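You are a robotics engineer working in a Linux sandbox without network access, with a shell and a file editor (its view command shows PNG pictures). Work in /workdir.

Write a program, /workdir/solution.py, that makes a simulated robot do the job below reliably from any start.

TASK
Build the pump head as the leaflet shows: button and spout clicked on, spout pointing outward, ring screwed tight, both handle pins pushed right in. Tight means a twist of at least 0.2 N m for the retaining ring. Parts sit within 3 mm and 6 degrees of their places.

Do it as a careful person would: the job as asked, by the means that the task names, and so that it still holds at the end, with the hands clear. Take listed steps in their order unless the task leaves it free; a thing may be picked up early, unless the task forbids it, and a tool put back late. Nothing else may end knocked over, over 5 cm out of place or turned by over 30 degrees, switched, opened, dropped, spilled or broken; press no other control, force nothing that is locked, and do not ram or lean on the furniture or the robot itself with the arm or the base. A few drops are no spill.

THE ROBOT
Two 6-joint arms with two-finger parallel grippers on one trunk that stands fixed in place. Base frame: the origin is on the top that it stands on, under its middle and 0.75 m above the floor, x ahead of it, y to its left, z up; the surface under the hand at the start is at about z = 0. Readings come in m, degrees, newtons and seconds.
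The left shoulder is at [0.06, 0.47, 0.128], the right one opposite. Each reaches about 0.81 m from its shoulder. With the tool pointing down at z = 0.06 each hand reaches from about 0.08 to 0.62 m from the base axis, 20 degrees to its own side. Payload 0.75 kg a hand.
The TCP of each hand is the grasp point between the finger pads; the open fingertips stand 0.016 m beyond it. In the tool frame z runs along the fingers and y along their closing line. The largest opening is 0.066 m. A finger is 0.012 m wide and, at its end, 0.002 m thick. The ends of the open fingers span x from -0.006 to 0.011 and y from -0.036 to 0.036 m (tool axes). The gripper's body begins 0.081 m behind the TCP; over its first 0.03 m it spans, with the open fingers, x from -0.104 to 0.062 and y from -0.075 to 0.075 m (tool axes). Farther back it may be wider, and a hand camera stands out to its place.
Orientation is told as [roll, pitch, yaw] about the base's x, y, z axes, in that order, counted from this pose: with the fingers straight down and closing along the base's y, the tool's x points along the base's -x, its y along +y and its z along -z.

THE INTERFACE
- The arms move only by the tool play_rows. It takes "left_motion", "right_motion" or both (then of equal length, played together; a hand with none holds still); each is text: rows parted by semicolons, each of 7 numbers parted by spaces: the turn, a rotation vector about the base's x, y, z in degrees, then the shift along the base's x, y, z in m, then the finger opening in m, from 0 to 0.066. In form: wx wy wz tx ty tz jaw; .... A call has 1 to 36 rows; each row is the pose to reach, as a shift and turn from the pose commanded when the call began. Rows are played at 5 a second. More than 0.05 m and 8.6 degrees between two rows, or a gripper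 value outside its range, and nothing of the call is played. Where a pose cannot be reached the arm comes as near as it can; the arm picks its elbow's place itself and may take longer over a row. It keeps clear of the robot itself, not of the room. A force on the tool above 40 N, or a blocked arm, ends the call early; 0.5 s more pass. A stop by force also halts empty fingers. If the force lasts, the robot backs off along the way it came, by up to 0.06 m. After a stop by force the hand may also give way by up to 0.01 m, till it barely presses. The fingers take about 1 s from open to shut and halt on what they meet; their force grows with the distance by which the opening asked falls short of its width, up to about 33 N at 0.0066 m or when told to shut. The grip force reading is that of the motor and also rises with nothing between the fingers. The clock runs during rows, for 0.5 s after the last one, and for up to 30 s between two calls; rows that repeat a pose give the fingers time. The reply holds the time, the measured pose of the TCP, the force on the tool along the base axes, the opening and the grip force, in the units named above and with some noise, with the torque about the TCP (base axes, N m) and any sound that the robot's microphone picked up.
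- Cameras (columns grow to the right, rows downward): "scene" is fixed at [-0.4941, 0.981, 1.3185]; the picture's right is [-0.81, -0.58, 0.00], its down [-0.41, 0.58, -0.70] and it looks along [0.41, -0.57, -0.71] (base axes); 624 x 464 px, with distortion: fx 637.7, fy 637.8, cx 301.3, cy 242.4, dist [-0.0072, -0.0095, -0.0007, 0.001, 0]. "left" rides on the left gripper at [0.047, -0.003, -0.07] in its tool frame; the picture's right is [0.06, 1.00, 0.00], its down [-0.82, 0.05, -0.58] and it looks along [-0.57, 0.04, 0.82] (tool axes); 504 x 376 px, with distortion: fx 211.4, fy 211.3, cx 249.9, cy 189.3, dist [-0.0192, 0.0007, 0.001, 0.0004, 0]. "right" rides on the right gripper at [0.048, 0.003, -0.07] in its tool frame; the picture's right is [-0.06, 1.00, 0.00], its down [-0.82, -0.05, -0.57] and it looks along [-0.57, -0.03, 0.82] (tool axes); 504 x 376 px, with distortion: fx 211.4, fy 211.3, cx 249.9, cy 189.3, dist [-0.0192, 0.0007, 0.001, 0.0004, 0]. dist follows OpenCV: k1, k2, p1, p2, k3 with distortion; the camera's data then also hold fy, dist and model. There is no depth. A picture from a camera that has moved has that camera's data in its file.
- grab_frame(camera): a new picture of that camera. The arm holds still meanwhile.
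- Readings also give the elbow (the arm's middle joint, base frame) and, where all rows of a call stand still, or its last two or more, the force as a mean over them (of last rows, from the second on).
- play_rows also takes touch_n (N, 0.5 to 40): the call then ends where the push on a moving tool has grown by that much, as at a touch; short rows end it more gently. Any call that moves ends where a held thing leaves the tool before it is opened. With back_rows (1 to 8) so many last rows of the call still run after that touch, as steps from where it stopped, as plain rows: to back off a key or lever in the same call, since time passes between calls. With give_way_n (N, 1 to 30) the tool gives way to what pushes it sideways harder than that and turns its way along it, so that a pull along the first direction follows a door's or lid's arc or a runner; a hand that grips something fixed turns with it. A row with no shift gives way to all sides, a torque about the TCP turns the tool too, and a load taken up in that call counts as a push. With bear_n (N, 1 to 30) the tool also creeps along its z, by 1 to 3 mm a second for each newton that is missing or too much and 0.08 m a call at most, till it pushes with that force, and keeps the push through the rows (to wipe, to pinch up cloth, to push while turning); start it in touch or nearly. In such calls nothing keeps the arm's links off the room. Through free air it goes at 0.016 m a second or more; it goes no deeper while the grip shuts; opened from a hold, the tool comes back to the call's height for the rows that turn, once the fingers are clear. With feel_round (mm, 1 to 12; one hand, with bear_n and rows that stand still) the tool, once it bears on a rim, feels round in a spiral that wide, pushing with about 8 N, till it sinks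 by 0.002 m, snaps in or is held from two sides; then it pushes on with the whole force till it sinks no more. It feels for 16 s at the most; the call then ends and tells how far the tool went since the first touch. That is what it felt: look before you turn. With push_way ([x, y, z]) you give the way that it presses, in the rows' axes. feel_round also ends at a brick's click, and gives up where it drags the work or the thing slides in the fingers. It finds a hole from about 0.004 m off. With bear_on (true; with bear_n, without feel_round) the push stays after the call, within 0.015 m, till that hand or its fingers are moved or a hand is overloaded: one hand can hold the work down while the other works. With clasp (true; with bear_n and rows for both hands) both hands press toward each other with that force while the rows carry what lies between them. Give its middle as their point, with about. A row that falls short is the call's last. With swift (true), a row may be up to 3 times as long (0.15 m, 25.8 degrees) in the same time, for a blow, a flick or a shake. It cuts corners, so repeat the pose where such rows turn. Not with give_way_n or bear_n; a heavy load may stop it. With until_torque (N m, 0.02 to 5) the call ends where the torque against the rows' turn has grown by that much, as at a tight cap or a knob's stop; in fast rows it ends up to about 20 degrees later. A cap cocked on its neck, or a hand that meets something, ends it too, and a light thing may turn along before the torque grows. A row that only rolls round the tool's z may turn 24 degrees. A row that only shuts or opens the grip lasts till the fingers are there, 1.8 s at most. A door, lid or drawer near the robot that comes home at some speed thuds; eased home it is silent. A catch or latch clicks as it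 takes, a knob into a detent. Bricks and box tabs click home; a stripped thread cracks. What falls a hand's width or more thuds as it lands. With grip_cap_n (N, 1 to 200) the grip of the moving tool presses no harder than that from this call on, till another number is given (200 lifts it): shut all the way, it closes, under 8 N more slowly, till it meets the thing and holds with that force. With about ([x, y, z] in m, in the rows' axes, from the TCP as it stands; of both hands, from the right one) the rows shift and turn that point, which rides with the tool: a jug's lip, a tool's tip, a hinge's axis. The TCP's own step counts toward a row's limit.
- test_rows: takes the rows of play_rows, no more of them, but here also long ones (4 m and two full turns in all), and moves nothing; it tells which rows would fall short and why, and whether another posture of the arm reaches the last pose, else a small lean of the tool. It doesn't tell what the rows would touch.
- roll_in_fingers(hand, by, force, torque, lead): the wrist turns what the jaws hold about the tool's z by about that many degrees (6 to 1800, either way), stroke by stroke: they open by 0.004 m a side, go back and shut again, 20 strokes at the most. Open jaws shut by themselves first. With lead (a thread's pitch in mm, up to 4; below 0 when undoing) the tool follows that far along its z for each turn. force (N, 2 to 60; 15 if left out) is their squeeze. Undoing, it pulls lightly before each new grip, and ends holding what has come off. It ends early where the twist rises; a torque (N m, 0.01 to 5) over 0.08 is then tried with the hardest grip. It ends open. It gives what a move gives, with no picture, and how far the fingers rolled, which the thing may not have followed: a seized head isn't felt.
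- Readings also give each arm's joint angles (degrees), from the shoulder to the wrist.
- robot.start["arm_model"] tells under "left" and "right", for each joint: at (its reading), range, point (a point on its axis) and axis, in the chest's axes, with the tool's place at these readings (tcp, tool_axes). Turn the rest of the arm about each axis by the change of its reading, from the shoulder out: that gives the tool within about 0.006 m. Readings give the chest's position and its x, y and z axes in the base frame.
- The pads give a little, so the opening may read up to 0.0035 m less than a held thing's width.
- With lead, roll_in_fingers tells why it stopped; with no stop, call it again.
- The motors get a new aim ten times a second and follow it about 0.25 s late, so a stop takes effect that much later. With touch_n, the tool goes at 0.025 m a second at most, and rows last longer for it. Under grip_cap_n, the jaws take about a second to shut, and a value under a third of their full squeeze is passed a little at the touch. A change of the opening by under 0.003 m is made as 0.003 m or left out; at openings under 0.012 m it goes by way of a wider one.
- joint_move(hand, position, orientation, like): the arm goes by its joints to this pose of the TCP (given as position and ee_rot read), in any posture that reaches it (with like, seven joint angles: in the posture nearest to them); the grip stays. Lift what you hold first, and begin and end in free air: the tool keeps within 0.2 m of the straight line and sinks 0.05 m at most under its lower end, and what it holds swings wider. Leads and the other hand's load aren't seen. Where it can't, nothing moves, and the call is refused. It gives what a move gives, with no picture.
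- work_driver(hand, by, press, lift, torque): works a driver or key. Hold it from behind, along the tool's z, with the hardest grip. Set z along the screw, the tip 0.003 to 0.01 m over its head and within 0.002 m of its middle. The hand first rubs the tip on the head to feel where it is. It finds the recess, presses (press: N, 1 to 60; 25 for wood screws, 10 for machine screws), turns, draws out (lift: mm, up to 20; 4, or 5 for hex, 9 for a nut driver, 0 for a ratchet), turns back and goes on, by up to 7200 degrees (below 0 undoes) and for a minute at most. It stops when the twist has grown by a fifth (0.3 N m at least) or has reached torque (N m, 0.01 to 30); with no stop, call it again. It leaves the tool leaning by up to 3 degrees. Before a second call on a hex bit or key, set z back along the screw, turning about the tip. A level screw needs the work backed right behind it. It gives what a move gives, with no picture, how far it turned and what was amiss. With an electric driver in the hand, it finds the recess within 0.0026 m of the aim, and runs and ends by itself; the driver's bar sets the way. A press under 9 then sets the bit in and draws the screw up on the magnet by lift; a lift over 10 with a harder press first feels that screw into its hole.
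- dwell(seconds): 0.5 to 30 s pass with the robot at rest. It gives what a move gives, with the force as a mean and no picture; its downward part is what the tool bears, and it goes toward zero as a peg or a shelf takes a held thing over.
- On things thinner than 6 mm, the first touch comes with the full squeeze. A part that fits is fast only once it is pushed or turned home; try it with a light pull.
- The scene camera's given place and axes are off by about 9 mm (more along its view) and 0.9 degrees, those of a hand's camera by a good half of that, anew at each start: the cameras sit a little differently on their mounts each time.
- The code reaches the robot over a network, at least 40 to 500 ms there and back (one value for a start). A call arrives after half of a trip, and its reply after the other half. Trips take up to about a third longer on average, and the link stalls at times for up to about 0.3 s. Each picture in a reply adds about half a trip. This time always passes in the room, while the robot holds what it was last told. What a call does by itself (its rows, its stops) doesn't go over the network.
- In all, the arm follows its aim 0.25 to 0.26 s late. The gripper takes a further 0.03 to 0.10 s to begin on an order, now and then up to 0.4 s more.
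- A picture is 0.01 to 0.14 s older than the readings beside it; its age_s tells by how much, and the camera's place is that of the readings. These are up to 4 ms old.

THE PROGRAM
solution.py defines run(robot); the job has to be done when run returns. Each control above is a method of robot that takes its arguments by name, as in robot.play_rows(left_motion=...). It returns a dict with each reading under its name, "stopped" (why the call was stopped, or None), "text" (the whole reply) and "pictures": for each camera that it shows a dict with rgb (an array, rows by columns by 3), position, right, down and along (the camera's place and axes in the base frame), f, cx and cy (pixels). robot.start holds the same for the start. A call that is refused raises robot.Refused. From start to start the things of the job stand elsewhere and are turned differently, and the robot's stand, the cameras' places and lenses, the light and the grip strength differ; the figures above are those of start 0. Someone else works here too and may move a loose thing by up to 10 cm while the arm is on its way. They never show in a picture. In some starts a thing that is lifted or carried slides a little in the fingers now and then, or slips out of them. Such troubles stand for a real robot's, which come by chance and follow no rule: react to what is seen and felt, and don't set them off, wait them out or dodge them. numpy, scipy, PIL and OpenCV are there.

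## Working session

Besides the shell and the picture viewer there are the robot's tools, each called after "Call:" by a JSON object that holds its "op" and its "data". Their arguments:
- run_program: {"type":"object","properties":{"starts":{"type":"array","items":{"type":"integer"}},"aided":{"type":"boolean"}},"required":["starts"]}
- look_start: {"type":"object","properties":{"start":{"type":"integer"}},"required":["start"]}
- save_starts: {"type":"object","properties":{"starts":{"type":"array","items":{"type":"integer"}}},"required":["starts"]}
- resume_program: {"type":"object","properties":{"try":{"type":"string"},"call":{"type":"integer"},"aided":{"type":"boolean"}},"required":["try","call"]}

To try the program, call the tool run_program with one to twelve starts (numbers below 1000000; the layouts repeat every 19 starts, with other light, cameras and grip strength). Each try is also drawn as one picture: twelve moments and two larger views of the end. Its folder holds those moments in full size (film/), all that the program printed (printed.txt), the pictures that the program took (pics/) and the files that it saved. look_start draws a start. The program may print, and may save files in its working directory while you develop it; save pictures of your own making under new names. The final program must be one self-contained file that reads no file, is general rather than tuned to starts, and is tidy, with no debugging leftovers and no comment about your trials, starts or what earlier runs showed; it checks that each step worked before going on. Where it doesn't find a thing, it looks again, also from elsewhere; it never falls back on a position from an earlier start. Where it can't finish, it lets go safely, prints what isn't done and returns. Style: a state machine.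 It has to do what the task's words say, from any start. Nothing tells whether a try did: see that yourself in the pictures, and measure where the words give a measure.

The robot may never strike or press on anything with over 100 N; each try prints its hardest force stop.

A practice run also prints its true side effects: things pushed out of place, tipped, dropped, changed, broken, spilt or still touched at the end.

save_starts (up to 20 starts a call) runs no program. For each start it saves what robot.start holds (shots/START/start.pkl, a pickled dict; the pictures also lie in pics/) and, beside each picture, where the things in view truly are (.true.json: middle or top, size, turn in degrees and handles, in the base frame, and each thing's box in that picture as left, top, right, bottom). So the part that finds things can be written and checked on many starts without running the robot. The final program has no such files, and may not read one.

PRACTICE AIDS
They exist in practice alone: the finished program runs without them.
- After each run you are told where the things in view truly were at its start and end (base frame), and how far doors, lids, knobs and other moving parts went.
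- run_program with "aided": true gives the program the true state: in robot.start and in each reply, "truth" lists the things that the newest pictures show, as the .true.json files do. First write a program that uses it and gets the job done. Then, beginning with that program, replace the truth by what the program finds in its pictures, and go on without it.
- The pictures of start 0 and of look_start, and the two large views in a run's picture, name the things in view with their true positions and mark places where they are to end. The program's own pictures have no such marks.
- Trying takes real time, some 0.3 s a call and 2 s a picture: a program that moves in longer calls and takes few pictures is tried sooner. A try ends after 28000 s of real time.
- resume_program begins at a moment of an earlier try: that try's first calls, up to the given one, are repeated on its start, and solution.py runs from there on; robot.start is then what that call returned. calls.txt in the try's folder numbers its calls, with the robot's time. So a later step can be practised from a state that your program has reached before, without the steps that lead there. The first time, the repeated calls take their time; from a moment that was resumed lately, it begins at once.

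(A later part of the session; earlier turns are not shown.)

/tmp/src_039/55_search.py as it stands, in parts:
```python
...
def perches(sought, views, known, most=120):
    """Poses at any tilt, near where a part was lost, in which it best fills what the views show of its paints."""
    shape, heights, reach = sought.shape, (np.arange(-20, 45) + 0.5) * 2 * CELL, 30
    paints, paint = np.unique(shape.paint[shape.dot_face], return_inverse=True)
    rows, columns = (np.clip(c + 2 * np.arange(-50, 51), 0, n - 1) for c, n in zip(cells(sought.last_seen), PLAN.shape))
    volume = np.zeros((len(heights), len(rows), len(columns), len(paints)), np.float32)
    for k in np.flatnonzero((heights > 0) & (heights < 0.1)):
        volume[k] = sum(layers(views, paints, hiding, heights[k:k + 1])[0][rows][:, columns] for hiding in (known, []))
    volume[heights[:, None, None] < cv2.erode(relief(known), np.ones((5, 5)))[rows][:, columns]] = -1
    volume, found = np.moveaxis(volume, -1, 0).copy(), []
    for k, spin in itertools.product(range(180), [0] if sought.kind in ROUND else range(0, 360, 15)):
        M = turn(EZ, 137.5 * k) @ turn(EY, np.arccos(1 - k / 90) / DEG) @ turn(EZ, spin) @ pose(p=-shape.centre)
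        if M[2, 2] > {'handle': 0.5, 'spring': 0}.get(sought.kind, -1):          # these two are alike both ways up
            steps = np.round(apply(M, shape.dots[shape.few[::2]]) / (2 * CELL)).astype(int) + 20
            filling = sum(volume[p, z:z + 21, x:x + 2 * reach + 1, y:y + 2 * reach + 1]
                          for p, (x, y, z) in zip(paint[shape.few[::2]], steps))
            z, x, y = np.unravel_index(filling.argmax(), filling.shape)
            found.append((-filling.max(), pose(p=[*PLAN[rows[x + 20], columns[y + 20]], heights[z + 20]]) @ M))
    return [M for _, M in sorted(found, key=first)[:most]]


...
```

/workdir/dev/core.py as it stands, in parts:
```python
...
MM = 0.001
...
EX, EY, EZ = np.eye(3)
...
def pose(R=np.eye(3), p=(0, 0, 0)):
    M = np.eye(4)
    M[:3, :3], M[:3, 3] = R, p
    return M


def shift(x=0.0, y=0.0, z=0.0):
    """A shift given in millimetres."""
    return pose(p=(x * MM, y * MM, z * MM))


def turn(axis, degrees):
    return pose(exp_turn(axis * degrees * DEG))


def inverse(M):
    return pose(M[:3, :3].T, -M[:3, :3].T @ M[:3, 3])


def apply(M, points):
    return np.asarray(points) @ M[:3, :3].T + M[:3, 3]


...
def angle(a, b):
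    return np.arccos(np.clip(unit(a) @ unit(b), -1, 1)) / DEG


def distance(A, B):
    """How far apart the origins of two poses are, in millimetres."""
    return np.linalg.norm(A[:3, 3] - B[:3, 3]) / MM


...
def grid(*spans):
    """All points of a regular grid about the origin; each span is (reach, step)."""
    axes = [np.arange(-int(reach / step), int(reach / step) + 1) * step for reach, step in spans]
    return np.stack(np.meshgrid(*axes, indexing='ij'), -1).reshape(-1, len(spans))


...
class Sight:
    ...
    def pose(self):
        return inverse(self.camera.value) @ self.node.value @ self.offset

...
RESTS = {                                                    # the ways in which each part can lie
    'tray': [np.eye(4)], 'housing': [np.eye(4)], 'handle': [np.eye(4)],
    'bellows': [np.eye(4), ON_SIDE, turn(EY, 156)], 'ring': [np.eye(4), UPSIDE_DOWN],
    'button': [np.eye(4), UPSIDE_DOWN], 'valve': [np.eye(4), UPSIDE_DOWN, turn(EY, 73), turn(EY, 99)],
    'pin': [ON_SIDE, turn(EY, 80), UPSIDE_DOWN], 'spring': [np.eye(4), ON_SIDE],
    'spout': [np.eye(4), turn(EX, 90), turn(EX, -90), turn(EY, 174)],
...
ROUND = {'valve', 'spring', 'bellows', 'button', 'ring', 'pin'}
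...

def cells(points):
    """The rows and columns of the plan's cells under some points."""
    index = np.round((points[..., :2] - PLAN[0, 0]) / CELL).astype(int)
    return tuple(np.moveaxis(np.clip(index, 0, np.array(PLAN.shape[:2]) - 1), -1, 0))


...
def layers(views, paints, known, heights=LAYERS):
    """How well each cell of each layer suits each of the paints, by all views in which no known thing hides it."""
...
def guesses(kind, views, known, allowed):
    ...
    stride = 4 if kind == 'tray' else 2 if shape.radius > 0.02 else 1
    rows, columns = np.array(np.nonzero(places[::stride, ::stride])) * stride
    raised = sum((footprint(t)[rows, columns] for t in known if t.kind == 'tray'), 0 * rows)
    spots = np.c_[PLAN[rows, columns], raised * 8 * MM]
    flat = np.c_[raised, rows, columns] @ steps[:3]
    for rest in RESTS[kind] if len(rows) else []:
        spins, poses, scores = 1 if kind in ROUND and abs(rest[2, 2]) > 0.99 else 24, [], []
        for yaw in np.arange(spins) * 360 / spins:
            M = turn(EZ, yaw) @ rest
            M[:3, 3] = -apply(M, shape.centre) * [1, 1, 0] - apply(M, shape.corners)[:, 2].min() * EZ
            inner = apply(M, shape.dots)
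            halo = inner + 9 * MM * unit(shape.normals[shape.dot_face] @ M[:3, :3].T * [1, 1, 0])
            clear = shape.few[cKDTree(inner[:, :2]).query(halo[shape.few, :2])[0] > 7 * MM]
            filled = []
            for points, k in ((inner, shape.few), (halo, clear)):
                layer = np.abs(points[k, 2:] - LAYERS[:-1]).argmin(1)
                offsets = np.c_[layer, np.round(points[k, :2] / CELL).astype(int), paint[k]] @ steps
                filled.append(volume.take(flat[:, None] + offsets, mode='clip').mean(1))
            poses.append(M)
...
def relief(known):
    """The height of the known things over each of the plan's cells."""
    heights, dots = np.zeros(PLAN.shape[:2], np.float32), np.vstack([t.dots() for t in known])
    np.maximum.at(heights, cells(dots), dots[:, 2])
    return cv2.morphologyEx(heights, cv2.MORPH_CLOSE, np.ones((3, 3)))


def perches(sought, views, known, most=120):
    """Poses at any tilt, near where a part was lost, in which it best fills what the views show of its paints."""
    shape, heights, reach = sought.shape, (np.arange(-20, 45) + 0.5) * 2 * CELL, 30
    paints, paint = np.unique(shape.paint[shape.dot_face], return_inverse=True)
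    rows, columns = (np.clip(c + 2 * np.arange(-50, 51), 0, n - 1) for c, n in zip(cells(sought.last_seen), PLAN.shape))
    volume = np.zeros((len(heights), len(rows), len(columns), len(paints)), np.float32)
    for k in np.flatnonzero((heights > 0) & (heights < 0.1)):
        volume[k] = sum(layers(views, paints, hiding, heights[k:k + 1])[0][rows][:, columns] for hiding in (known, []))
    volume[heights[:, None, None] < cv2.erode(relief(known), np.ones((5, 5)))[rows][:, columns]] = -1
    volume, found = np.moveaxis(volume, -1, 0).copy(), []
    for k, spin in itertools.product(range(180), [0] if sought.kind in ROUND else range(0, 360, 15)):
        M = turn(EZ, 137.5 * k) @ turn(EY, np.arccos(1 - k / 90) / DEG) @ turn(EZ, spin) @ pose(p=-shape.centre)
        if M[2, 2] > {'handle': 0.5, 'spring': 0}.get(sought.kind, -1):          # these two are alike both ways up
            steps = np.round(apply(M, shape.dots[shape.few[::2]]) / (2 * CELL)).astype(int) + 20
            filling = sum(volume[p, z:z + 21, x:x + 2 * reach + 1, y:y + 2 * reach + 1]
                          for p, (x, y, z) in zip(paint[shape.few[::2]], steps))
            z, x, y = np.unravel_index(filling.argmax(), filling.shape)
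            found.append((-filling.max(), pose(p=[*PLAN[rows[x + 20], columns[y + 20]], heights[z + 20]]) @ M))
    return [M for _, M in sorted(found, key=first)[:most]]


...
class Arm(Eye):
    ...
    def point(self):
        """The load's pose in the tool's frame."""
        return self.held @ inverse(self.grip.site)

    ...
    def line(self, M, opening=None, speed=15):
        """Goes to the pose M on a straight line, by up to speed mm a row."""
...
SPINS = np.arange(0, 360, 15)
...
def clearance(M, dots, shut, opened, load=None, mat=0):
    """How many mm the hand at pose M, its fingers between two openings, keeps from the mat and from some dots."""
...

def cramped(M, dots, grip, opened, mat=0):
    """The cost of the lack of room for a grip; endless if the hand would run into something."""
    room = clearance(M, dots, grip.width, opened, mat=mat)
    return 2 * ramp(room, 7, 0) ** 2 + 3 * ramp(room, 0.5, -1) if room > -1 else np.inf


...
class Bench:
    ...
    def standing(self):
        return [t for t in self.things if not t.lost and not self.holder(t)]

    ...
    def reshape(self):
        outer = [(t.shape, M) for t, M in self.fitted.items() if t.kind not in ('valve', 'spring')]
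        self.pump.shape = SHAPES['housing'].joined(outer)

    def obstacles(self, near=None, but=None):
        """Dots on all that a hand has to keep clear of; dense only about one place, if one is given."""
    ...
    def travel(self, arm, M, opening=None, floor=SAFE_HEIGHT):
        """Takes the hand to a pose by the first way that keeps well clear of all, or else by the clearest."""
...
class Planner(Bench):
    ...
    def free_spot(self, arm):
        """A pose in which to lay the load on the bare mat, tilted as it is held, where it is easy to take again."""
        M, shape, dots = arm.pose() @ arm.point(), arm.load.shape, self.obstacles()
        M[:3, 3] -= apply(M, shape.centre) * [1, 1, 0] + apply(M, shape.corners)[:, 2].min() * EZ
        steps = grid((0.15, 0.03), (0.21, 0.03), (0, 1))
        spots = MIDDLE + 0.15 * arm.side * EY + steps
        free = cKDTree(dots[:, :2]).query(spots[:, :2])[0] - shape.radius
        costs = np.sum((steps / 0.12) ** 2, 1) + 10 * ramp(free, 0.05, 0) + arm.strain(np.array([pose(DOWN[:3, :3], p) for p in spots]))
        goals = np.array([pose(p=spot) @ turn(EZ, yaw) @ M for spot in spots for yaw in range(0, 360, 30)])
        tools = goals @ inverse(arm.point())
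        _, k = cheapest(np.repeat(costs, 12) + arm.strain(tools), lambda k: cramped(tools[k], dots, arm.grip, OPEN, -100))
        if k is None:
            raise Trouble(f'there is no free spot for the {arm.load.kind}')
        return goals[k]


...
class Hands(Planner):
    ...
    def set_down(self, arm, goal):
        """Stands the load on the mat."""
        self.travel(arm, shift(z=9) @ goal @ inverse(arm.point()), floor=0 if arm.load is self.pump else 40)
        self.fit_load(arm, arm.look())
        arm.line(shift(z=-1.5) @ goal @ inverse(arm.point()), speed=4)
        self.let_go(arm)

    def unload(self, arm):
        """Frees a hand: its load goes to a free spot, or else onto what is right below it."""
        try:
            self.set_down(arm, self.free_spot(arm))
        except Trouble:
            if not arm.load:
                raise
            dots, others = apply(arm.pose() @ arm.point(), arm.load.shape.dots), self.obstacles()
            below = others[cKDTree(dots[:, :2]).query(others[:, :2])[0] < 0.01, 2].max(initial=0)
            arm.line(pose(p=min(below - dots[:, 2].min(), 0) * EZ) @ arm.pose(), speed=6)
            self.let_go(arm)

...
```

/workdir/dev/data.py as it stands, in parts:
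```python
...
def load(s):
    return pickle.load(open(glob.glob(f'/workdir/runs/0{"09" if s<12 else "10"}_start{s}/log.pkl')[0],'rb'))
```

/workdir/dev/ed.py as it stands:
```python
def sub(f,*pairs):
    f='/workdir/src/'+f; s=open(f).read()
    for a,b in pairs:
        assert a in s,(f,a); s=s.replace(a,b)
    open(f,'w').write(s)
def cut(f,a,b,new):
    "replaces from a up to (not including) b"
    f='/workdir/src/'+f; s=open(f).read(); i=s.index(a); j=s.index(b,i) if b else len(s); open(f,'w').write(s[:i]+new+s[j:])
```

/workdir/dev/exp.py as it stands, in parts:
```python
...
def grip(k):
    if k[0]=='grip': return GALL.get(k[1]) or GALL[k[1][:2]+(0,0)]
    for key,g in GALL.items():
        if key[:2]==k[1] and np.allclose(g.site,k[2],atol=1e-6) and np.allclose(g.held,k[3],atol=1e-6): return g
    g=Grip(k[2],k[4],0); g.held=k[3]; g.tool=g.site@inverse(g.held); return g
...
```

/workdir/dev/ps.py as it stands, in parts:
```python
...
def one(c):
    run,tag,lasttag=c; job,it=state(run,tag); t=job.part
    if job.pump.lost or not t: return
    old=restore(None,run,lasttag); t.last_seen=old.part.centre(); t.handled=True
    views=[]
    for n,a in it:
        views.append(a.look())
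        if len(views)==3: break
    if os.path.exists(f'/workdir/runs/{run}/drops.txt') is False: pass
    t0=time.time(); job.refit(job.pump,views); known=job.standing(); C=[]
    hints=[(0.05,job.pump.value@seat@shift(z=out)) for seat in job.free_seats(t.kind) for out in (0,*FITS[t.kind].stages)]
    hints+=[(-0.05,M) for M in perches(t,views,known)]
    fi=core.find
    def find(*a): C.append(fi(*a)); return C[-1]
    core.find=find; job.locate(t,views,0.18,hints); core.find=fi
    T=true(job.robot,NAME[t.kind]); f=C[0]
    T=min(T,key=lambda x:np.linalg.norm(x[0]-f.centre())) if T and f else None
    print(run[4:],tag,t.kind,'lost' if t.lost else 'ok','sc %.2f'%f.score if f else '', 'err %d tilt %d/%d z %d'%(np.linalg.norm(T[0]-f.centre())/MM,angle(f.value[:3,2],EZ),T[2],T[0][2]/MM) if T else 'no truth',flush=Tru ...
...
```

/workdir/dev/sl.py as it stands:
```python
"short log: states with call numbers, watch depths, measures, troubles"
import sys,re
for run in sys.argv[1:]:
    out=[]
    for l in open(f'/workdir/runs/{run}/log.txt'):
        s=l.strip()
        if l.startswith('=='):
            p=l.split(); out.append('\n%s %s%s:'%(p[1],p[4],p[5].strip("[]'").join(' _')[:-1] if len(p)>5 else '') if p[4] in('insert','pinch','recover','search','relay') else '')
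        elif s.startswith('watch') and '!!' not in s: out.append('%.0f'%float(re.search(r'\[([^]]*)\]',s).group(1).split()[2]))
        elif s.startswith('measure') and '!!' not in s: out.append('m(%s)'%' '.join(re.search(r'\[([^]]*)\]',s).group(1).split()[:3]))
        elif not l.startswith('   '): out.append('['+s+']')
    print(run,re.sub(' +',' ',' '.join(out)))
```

View /workdir/v/a.png

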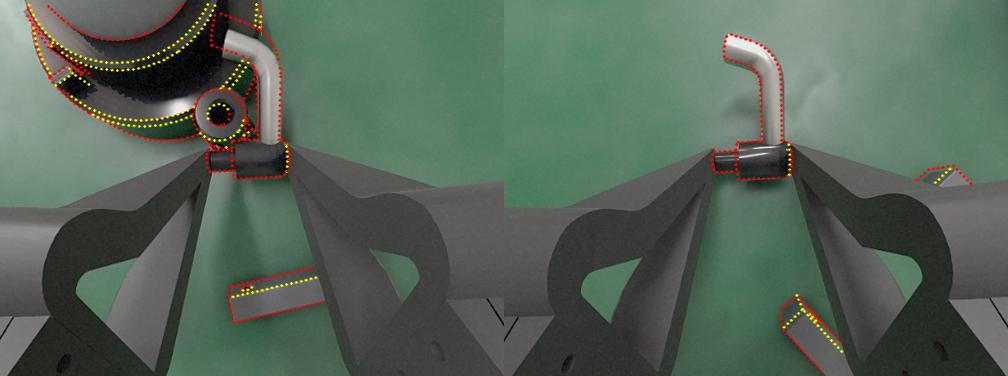

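```bash
cd /workdir/dev; export OMP_NUM_THREADS=1 OPENBLAS_NUM_THREADS=1 PYTHONPATH=.:$PYTHONPATH; cat > /tmp/e.py <<'E'
from ed import *
sub('75_grips.py',("def cramped(",'''def over_mat(M, opening):
    """A tool pose, lifted if need be till the hand clears the mat."""
    return shift(z=max(0, -clearance(M, np.zeros((0, 3)), opening, opening))) @ M


def cramped('''))
sub('30_models.py',)
cut('82_plans.py','''        """A pose in which to lay the load on the bare mat''',"        steps = grid((0.15, 0.03)",'''        """A pose in which to lay the load on the bare mat, with the hand upright, where it is easy to take again."""
        def awkward(M):
            tool = M @ inverse(arm.point())
            return angle(tool[:3, 2], -EZ) + 3 * distance(tool, over_mat(tool, arm.grip.wide))

        shape, dots, spins = arm.load.shape, self.obstacles(), SPINS if arm.load.kind in ROUND else [0]
        M = min((laid(shape, rest @ turn(EZ, spin)) for rest in RESTS[arm.load.kind] for spin in spins), key=awkward)
''')
sub('55_search.py',('''            M = turn(EZ, yaw) @ rest
            M[:3, 3] = -apply(M, shape.centre) * [1, 1, 0] - apply(M, shape.corners)[:, 2].min() * EZ
''','''            M = laid(shape, turn(EZ, yaw) @ rest)
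'''),
("def cells(points):",'''def laid(shape, M):
    """The pose in which a shape, turned as by M, lies on the mat at the origin."""
    return pose(p=-apply(M, shape.centre) * [1, 1, 0] - apply(M, shape.corners)[:, 2].min() * EZ) @ M


def cells(points):'''),
('''        volume[k] = sum(layers(views, paints, hiding, heights[k:k + 1])[0][rows][:, columns] for hiding in (known, []))
''','''        layer = sum(layers(views, paints, hiding, heights[k:k + 1])[0][rows][:, columns] for hiding in (known, []))
        volume[k] = layer - 0.8 * cv2.blur(layer, (25, 25)).reshape(layer.shape)
'''))
sub('85_hands.py',("        self.travel(arm, shift(z=9) @ goal @ inverse(arm.point()), floor=0 if arm.load is self.pump else 40)\n",
"        M = shift(z=9) @ over_mat(goal @ inverse(arm.point()), arm.grip.wide)\n        self.travel(arm, M, floor=0 if arm.load is self.pump else 40)\n"),
("arm.line(shift(z=-1.5) @ goal @ inverse(arm.point()), speed=4)","arm.line(over_mat(shift(z=-1.5) @ goal @ inverse(arm.point()), arm.grip.wide), speed=4)"),
('''            dots, others = apply(arm.pose() @ arm.point(), arm.load.shape.dots), self.obstacles()
            below = others[cKDTree(dots[:, :2]).query(others[:, :2])[0] < 0.01, 2].max(initial=0)
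            arm.line(pose(p=min(below - dots[:, 2].min(), 0) * EZ) @ arm.pose(), speed=6)
''','''            dots = arm.dots()
            room = np.min(dots[:, 2] - relief(self.standing())[cells(dots)]) / MM
            arm.line(shift(z=min(3 - room, 0)) @ arm.pose(), speed=6)
'''))
E
python3 /tmp/e.py; cd ..; python3 build.py; cd dev; grep -n "def distance" -A4 core.py;  python3 ps.py 039 038_start44 038_start46 038_start47 038_start49 037_start19 | awk '{print}' | cut -c1-80
```

```text
80:def distance(A, B):
81-    """How far apart the origins of two poses are, in millimetres."""
82-    return np.linalg.norm(A[:3, 3] - B[:3, 3]) / MM
83-
84-
start50 139_search spring ok sc 0.43 err 13 tilt 90/180 z 17
start50 65_search valve ok sc 0.61 err 4 tilt 1/0 z 45
start50 237_search bellows ok sc 0.66 err 6 tilt 179/0 z 77
start51 145_search spring lost sc 0.30 err 9 tilt 89/90 z 11
start52 105_search spring ok sc 0.59 err 2 tilt 0/180 z 17
start51 292_search bellows ok sc 0.59 err 9 tilt 177/0 z 77
start52 166_search bellows ok sc 0.54 err 14 tilt 155/43 z 33
start53 163_search bellows ok sc 0.64 err 8 tilt 179/0 z 77
start53 253_search button ok sc 0.53 err 2 tilt 179/180 z 9
start53 362_search ring ok sc 0.57 err 3 tilt 33/34 z 70
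start54 144_search bellows ok sc 0.69 err 7 tilt 178/0 z 77
start55 204_search button ok sc 0.68 err 6 tilt 1/0 z 37
start55 277_search ring ok sc 0.72 err 6 tilt 33/34 z 70
start56 272_search button ok sc 0.69 err 2 tilt 179/180 z 9
start56 376_search ring ok sc 0.58 err 2 tilt 179/180 z 10
start56 654_search handle ok sc 0.59 err 2 tilt 18/19 z 22
start56 557_search spout ok sc 0.52 err 3 tilt 91/90 z 7
start56 781_search pin ok sc 0.68 err 3 tilt 90/90 z 7
start57 193_search button ok sc 0.72 err 3 tilt 179/180 z 9
start57 293_search ring ok sc 0.51 err 4 tilt 179/180 z 18
start57 629_search handle ok sc 0.54 err 3 tilt 29/30 z 30
start57 708_search pin ok sc 0.65 err 4 tilt 89/90 z 7
start57 482_search spout ok sc 0.53 err 4 tilt 90/90 z 7
start58 266_search ring ok sc 0.57 err 6 tilt 159/159 z 20
start58 613_search handle ok sc 0.51 err 7 tilt 31/32 z 57
start58 480_search spout ok sc 0.43 err 6 tilt 89/90 z 7
start58 725_search pin ok sc 0.60 err 6 tilt 89/90 z 7
start44 146_search bellows ok sc 0.69 err 2 tilt 0/0 z 77
start44 197_search bellows ok sc 0.62 err 3 tilt 0/0 z 42
start44 243_search button ok sc 0.61 err 4 tilt 179/180 z 9
start59 388_search spout ok sc 0.51 err 6 tilt 98/90 z 20
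start46 309_search ring ok sc 0.59 err 2 tilt 179/180 z 10
start46 634_search handle ok sc 0.62 err 3 tilt 25/26 z 55
start46 512_search spout ok sc 0.59 err 2 tilt 85/90 z 7
start46 711_search pin ok sc 0.56 err 3 tilt 93/90 z 7
start47 907_search handle ok sc 0.62 err 1 tilt 23/23 z 25
start47 987_search pin ok sc 0.69 err 2 tilt 90/90 z 7
start47 459_search spout ok sc 0.40 err 1 tilt 86/90 z 7
start49 454_search handle ok sc 0.45 err 6 tilt 26/27 z 26
start49 531_search pin ok sc 0.51 err 6 tilt 91/90 z 7
start19 503_search handle ok sc 0.60 err 2 tilt 26/27 z 26
```

```bash
cd /workdir/dev; export OMP_NUM_THREADS=1 OPENBLAS_NUM_THREADS=1 PYTHONPATH=.:$PYTHONPATH; cat > /tmp/e.py <<'E'
from ed import *
sub('55_search.py',("        if M[2, 2] > {'handle': 0.5, 'spring': 0}.get(sought.kind, -1):          # these two are alike both ways up\n",
"        if M[2, 2] > {'handle': 0.5, 'spring': 0, 'bellows': -0.6}.get(sought.kind, -1):     # alike both ways up\n"))
E
python3 /tmp/e.py; cd ..; python3 build.py; cd dev; grep "locate ring lost False" ../runs/039_start53/log.txt | cut -c1-150|head -4; sed -i 's/^    T=true(job.robot,NAME\[t.kind\]); f=C\[0\]$/    T=true(job.robot,NAME[t.kind]); f=C[0]; extra=""\n    if not t.lost and os.environ.get("H"): H=job.holds(t); extra="holds %s fit %.1f"%(round(H[0].cost,1) if H else None,job.easiest(job.fittings(t))[0])/; s/else .no truth.,flush=True)/else "no truth",extra,flush=True)/' ps.py; H=1 python3 ps.py 039_start5{0,1,2,3,4,5,9} | grep -v "valve\|spring"
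```

```text
    locate ring lost False sc 0.76 at [ 241. -380.   10.] z [ 0. -0.  1.] true (242 -381 10 y129 t0)
    locate ring lost False sc 0.33 at [227. 148.  43.] z [-0.97 -0.01  0.24] true (333 15 71 y-55 t34)
    locate ring lost False sc 0.32 at [229. 149.  50.] z [-0.97 -0.01  0.25] true (333 15 71 y-55 t34)
    locate ring lost False sc 0.33 at [227. 148.  42.] z [-0.97 -0.01  0.25] true (333 15 71 y-55 t34)
start50 237_search bellows ok sc 0.60 err 3 tilt 0/0 z 77 holds 0.6 fit inf
start51 292_search bellows ok sc 0.54 err 7 tilt 3/0 z 77 holds 0.4 fit inf
start53 163_search bellows ok sc 0.58 err 2 tilt 0/0 z 77 holds 0.5 fit inf
start52 166_search bellows ok sc 0.54 err 14 tilt 155/43 z 33 holds 1.0 fit 4.8
start53 253_search button ok sc 0.53 err 2 tilt 179/180 z 9 holds 1.5 fit 4.9
start53 362_search ring ok sc 0.57 err 3 tilt 33/34 z 70 holds 0.6 fit 3.1
start54 144_search bellows ok sc 0.62 err 5 tilt 0/0 z 77 holds 0.6 fit inf
start55 204_search button ok sc 0.68 err 6 tilt 1/0 z 37 holds 0.5 fit 0.6
start55 277_search ring ok sc 0.72 err 6 tilt 33/34 z 70 holds 0.4 fit 2.4
start59 388_search spout ok sc 0.51 err 6 tilt 98/90 z 20 holds 2.6 fit 8.1
```

```bash
cd /workdir/dev; export OMP_NUM_THREADS=1 OPENBLAS_NUM_THREADS=1 PYTHONPATH=.:$PYTHONPATH; grep -B4 -A5 -m1 "^arrange: the housing" ../runs/039_start51/log.txt | cut -c1-170; grep -B3 -A5 -m1 "^fetch: the spring" ../runs/039_start59/log.txt | cut -c1-170; python3 sl.py 039_start57 | tail -12 | cut -c1-250
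```

```text
== 48 t 97.4 arrange ['valve']
    fit housing sc [0.44] paint 0.93 at [  91. -155.   27.] yaw 46 true (83 -153 27 y137 t0)
    fit !! the housing is not where it was housing sc [0.03 0.44] paint 0.56 at [  91. -155.   27.] yaw 46 true (122 -70 27 y136 t0)
    take !! the housing is not where it was right housing w 63.0 z [-0.34 -0.01 -0.94] held 
arrange: the housing is not where it was
== 53 t None recover ['valve']
== 55 t 132.2 search ['valve']
    locate housing lost False sc 0.34 at [129. -71.  27.] z [0. 0. 1.] true (122 -70 27 y136 t0)
== 65 t None arrange ['valve']
    fit housing sc [0.4] paint 0.78 at [130. -71.  27.] yaw 46 true (122 -70 27 y136 t0)
== 89 t None fetch ['spring']
    fit !! the spring is not where it was spring sc [0.03] paint 0.00 at [408.   5.  17.] yaw -1 true (382 -83 17 y-123 t0)
    take !! the spring is not where it was left spring w 32.5 z [ 0.17 -0.05 -0.98] held 
fetch: the spring is not where it was
== 95 t None recover ['spring']
== 97 t 200.5 search ['spring']
    fit housing sc [0.45 0.37 0.37] paint 0.88 at [274.  30.  28.] yaw 17 true (272 25 27 y107 t0)
    locate spring lost False sc 0.60 at [385. -76.  17.] z [-0. -0.  1.] true (382 -83 17 y-123 t0)
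== 108 t None arrange ['spring']
629 search handle: 
654 insert handle: 65 24 19 11 4 0 m(0. 0.4 0.4) 
703 insert pin: [insert: the pin is not where it was] 
706 recover pin: 
708 search pin: 
727 insert pin: 32 32 28 26 23 27 26 24 26 24 26 26 26 22 16 26 26 23 [insert: the pin does not go in] 
811 recover pin: 
815 insert pin: 33 32 26 24 26 24 27 25 25 27 25 27 23 [insert: the pin does not go in] 
881 recover pin: 
885 insert pin: 33 32 27 26 27 26 21 14 5 m(0.3 0.8 4.1) 
976 insert pin: 33 32 27 26 20 14 6 m(-0.3 -0.9 6.2) 
1033 pinch pinch: m(0. 1. 0.6) m(0.9 -1.1 -0.4) [The pump head is built.]
```

```bash
cd /workdir/dev; export OMP_NUM_THREADS=1 OPENBLAS_NUM_THREADS=1 PYTHONPATH=.:$PYTHONPATH; cat ho.py | head -20; sed -n '/== 708/,/== 811/p' ../runs/039_start57/log.txt | sed 's/(31[0-9] [0-9]* 16 y93 t90)//' | cut -c1-190 | head -30
```

```text
"true offset of the handle in the housing (x at both holes) and of the pins, at each state from the handle on"
from exp import *
for run in sys.argv[1:]:
    M={int(l.split()[1]):l.split()[0].split('_')[1] for l in open(f'/workdir/runs/{run}/marks.txt')}; T={}; out=[]; last=None
    for n,name,k,r in calls(run):
        new=r.get('truth') or []
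        h=[t for t in new if 'housing' in t['name']]; hd=[t for t in new if 'carrying' in t['name']]
        if h and hd:
            h,hd=h[0],hd[0]; H=pose(p=h['centre'][:2]+[0])@turn(EZ,h['yaw']-90)@shift(-0.4); p=apply(inverse(H),hd['centre'])/MM; a=(hd['yaw']-h['yaw']+180)%360-180
            pins=sorted((round(q[1]) for q in (apply(inverse(H),t['centre'])/MM for t in new if 'pin' in t['name']) if abs(q[0])<12 and abs(q[2]-35)<5))
            if abs(p[2]-35)<5 and abs(p[1])<9: last='%.1f/%d%s'%(p[0]+33.25,a,pins or '')
        if n in M and last and M[n] not in('fetch','arrange'): out.append('%d%s %s'%(n,M[n][:2],last))
    print(run[4:],' | '.join(out).replace(', ',','))
== 708 t 1606.8 search ['pin']
    fit housing sc [0.47 0.51 0.41] paint 0.94 at [283.  19.  38.] yaw 59 true (271 4 27 y150 t0)
    locate pin lost False sc 0.65 at [196.  50.   7.] z [-0.87  0.49  0.02] true (192 51 7 y63 t90) (316 171 16 y93 t91)
== 717 t None arrange ['pin']
== 717 t None fetch ['pin']
    fit pin sc [0.6] paint 0.98 at [197.  50.   3.] yaw 150 true (192 51 7 y63 t90) (316 171 16 y93 t91)
    fit pin sc [0.56 0.61] paint 0.95 at [196.  50.   8.] yaw 149 true (192 51 7 y63 t90)
    take left pin w 11.4 z [ 0.11 -0.07 -0.99] held [ 0.3  0.   0.2  0.  -0.1 -0.1]
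== 727 t None fetch ['pin']
== 727 t None insert ['pin']
    fit housing sc [0.5] paint 0.83 at [284.  17.  37.] yaw 59 true (271 4 27 y150 t0)
    fit housing sc [0.48] paint 0.86 at [283.  18.  37.] yaw 59 true (271 4 27 y150 t0)
    watch 736 [-51.8  15.6  32.5   0.4   0.1   0. ] sc [0.45 0.46 0.53 0.41 0.73 0.73] true (200 41 90 y-113 t92) (316 171 16 y93 t91) | (271 4 27 y150 t0)
    watch 739 [-2.7  2.1 32.4  0.5  4.5  1.5] sc [0.44 0.51 0.54 0.5  0.66 0.74] true (200 42 37 y-113 t92) (316 171 16 y93 t91) | (271 4 27 y150 t0)
    watch 750 [ 0.1 -0.4 27.9 -0.2  0.3  0.2] sc [0.45 0.53 0.48 0.43 0.64 0.75] true (205 41 35 y-131 t87) (316 171 16 y93 t91) | (271 4 27 y150 t0)
    watch 755 [-0.  -0.2 26.2  0.3 -0.3  2. ] sc [0.45 0.5  0.43 0.44 0.7  0.76] true (207 40 35 y-131 t87) (316 171 16 y93 t91) | (271 4 27 y150 t0)
    watch 758 [-0.3 -0.4 22.9 -0.  -0.1  0. ] sc [0.49 0.46 0.5  0.5  0.72 0.76] true (212 38 35 y-133 t87) (316 171 16 y93 t91) | (272 3 27 y150 t0)
    watch 762 [ 0.1  0.6 27.1 -0.1 -0.3  0.7] sc [0.49 0.44 0.46 0.45 0.64 0.77] true (207 39 35 y-133 t87) (316 171 16 y93 t91) | (272 3 27 y150 t0)
    watch 765 [-0.2 -0.3 26.3  0.1 -0.2  0.5] sc [0.48 0.45 0.44 0.45 0.64 0.76] true (209 40 35 y-132 t87) (316 171 16 y93 t91) | (272 3 27 y150 t0)
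    watch 768 [ 0.8 -1.9 24.  -0.2 -0.2 -0.1] sc [0.49 0.46 0.43 0.44 0.74 0.76] true (213 38 33 y-133 t87) (316 171 16 y93 t91) | (274 1 27 y150 t0)
    watch 774 [ 0.3 -1.4 26.3 -0.6  0.   0.3] sc [0.48 0.45 0.43 0.41 0.73 0.75] true (212 39 34 y-131 t87) (316 171 16 y93 t91) | (274 1 27 y150 t0)
    watch 777 [ 1.3 -1.4 24.   0.2 -0.1 -0.1] sc [0.47 0.47 0.42 0.51 0.73 0.75] true (215 37 33 y-132 t87) (316 171 16 y93 t91) | (276 0 27 y150 t0)
    watch 781 [ 3.3  1.9 26.5 -0.4 -3.8 -1. ] sc [0.49 0.48 0.54 0.32 0.73 0.75] true (211 35 34 y-133 t87) (316 171 16 y93 t91) | (276 0 27 y150 t0)
    watch 786 [ 1.7  1.8 26.4  0.2 -0.3  0.8] sc [0.47 0.48 0.56 0.35 0.69 0.76] true (212 36 34 y-118 t90) (316 171 16 y93 t91) | (276 0 27 y150 t0)
    watch 793 [ 0.7  1.5 25.7 -0.4 -0.4  1.3] sc [0.49 0.48 0.57 0.36 0.65 0.76] true (212 35 35 y-119 t90) (316 171 16 y93 t91) | (276 0 27 y150 t0)
    watch 796 [ 1.2  0.9 22.2  0.4  0.1 -0. ] sc [0.49 0.47 0.49 0.32 0.74 0.75] true (217 33 35 y-117 t91) (316 171 16 y93 t91) | (277 -1 27 y150 t0)
    watch 799 [ 0.3  0.3 16.   0.8 -0.2 -0. ] sc [0.48 0.43 0.54 0.47 0.73 0.75] true (223 29 35 y-117 t91) (316 171 16 y93 t91) | (278 -2 27 y151 t0)
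    watch 805 [-1.8  0.9 26.4 -1.  -0.2  0.7] sc [0.46 0.51 0.61 0.36 0.72 0.78] true (214 35 37 y-117 t90) (316 171 16 y93 t91) | (278 -2 27 y150 t0)
    watch 808 [-2.1 -0.4 25.6  0.4 -0.   0.1] sc [0.47 0.46 0.52 0.33 0.74 0.77] true (216 36 37 y-117 t91) (316 171 16 y93 t91) | (278 -2 27 y150 t0)
    watch 811 [-1.5  0.5 22.8  0.1  0.1 -0.2] sc [0.47 0.42 0.47 0.44 0.74 0.76] true (219 33 36 y-117 t91) (316 171 16 y93 t91) | (279 -2 27 y150 t0)
```

```bash
cd /workdir; ls; wc -l src/*; cat solution.py; cat dev/sol_dev.py
```

```text
build.py
dev
pics
runs
shots
show_all.py
solution.py
src
start0
v
    18 src/00_head.py
    82 src/10_poses.py
    97 src/20_mesh.py
    74 src/30_models.py
   168 src/40_views.py
   170 src/50_fit.py
   267 src/55_search.py
    62 src/60_kinematics.py
   113 src/65_eye.py
   241 src/70_arm.py
    84 src/75_grips.py
   293 src/80_bench.py
   233 src/82_plans.py
    95 src/85_hands.py
   192 src/88_fitting.py
   225 src/90_job.py
  2414 total
import os,sys; sys.path.insert(0,'/workdir/dev')
from runner import *
def run(robot):
    s=int(here()); kinds=['valve','spring','bellows','button','ring','spout','handle','pin']
    first=[0,1,1,2,2,3,3,3,4,5][s%10]
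    plan={k:((30,60) if k in('valve','spring') else (5,50)) for k in kinds[first:]}
    dropping(plan,s); go(robot)
import os,sys; sys.path.insert(0,'/workdir/dev')
from runner import go
def run(robot): go(robot)
```

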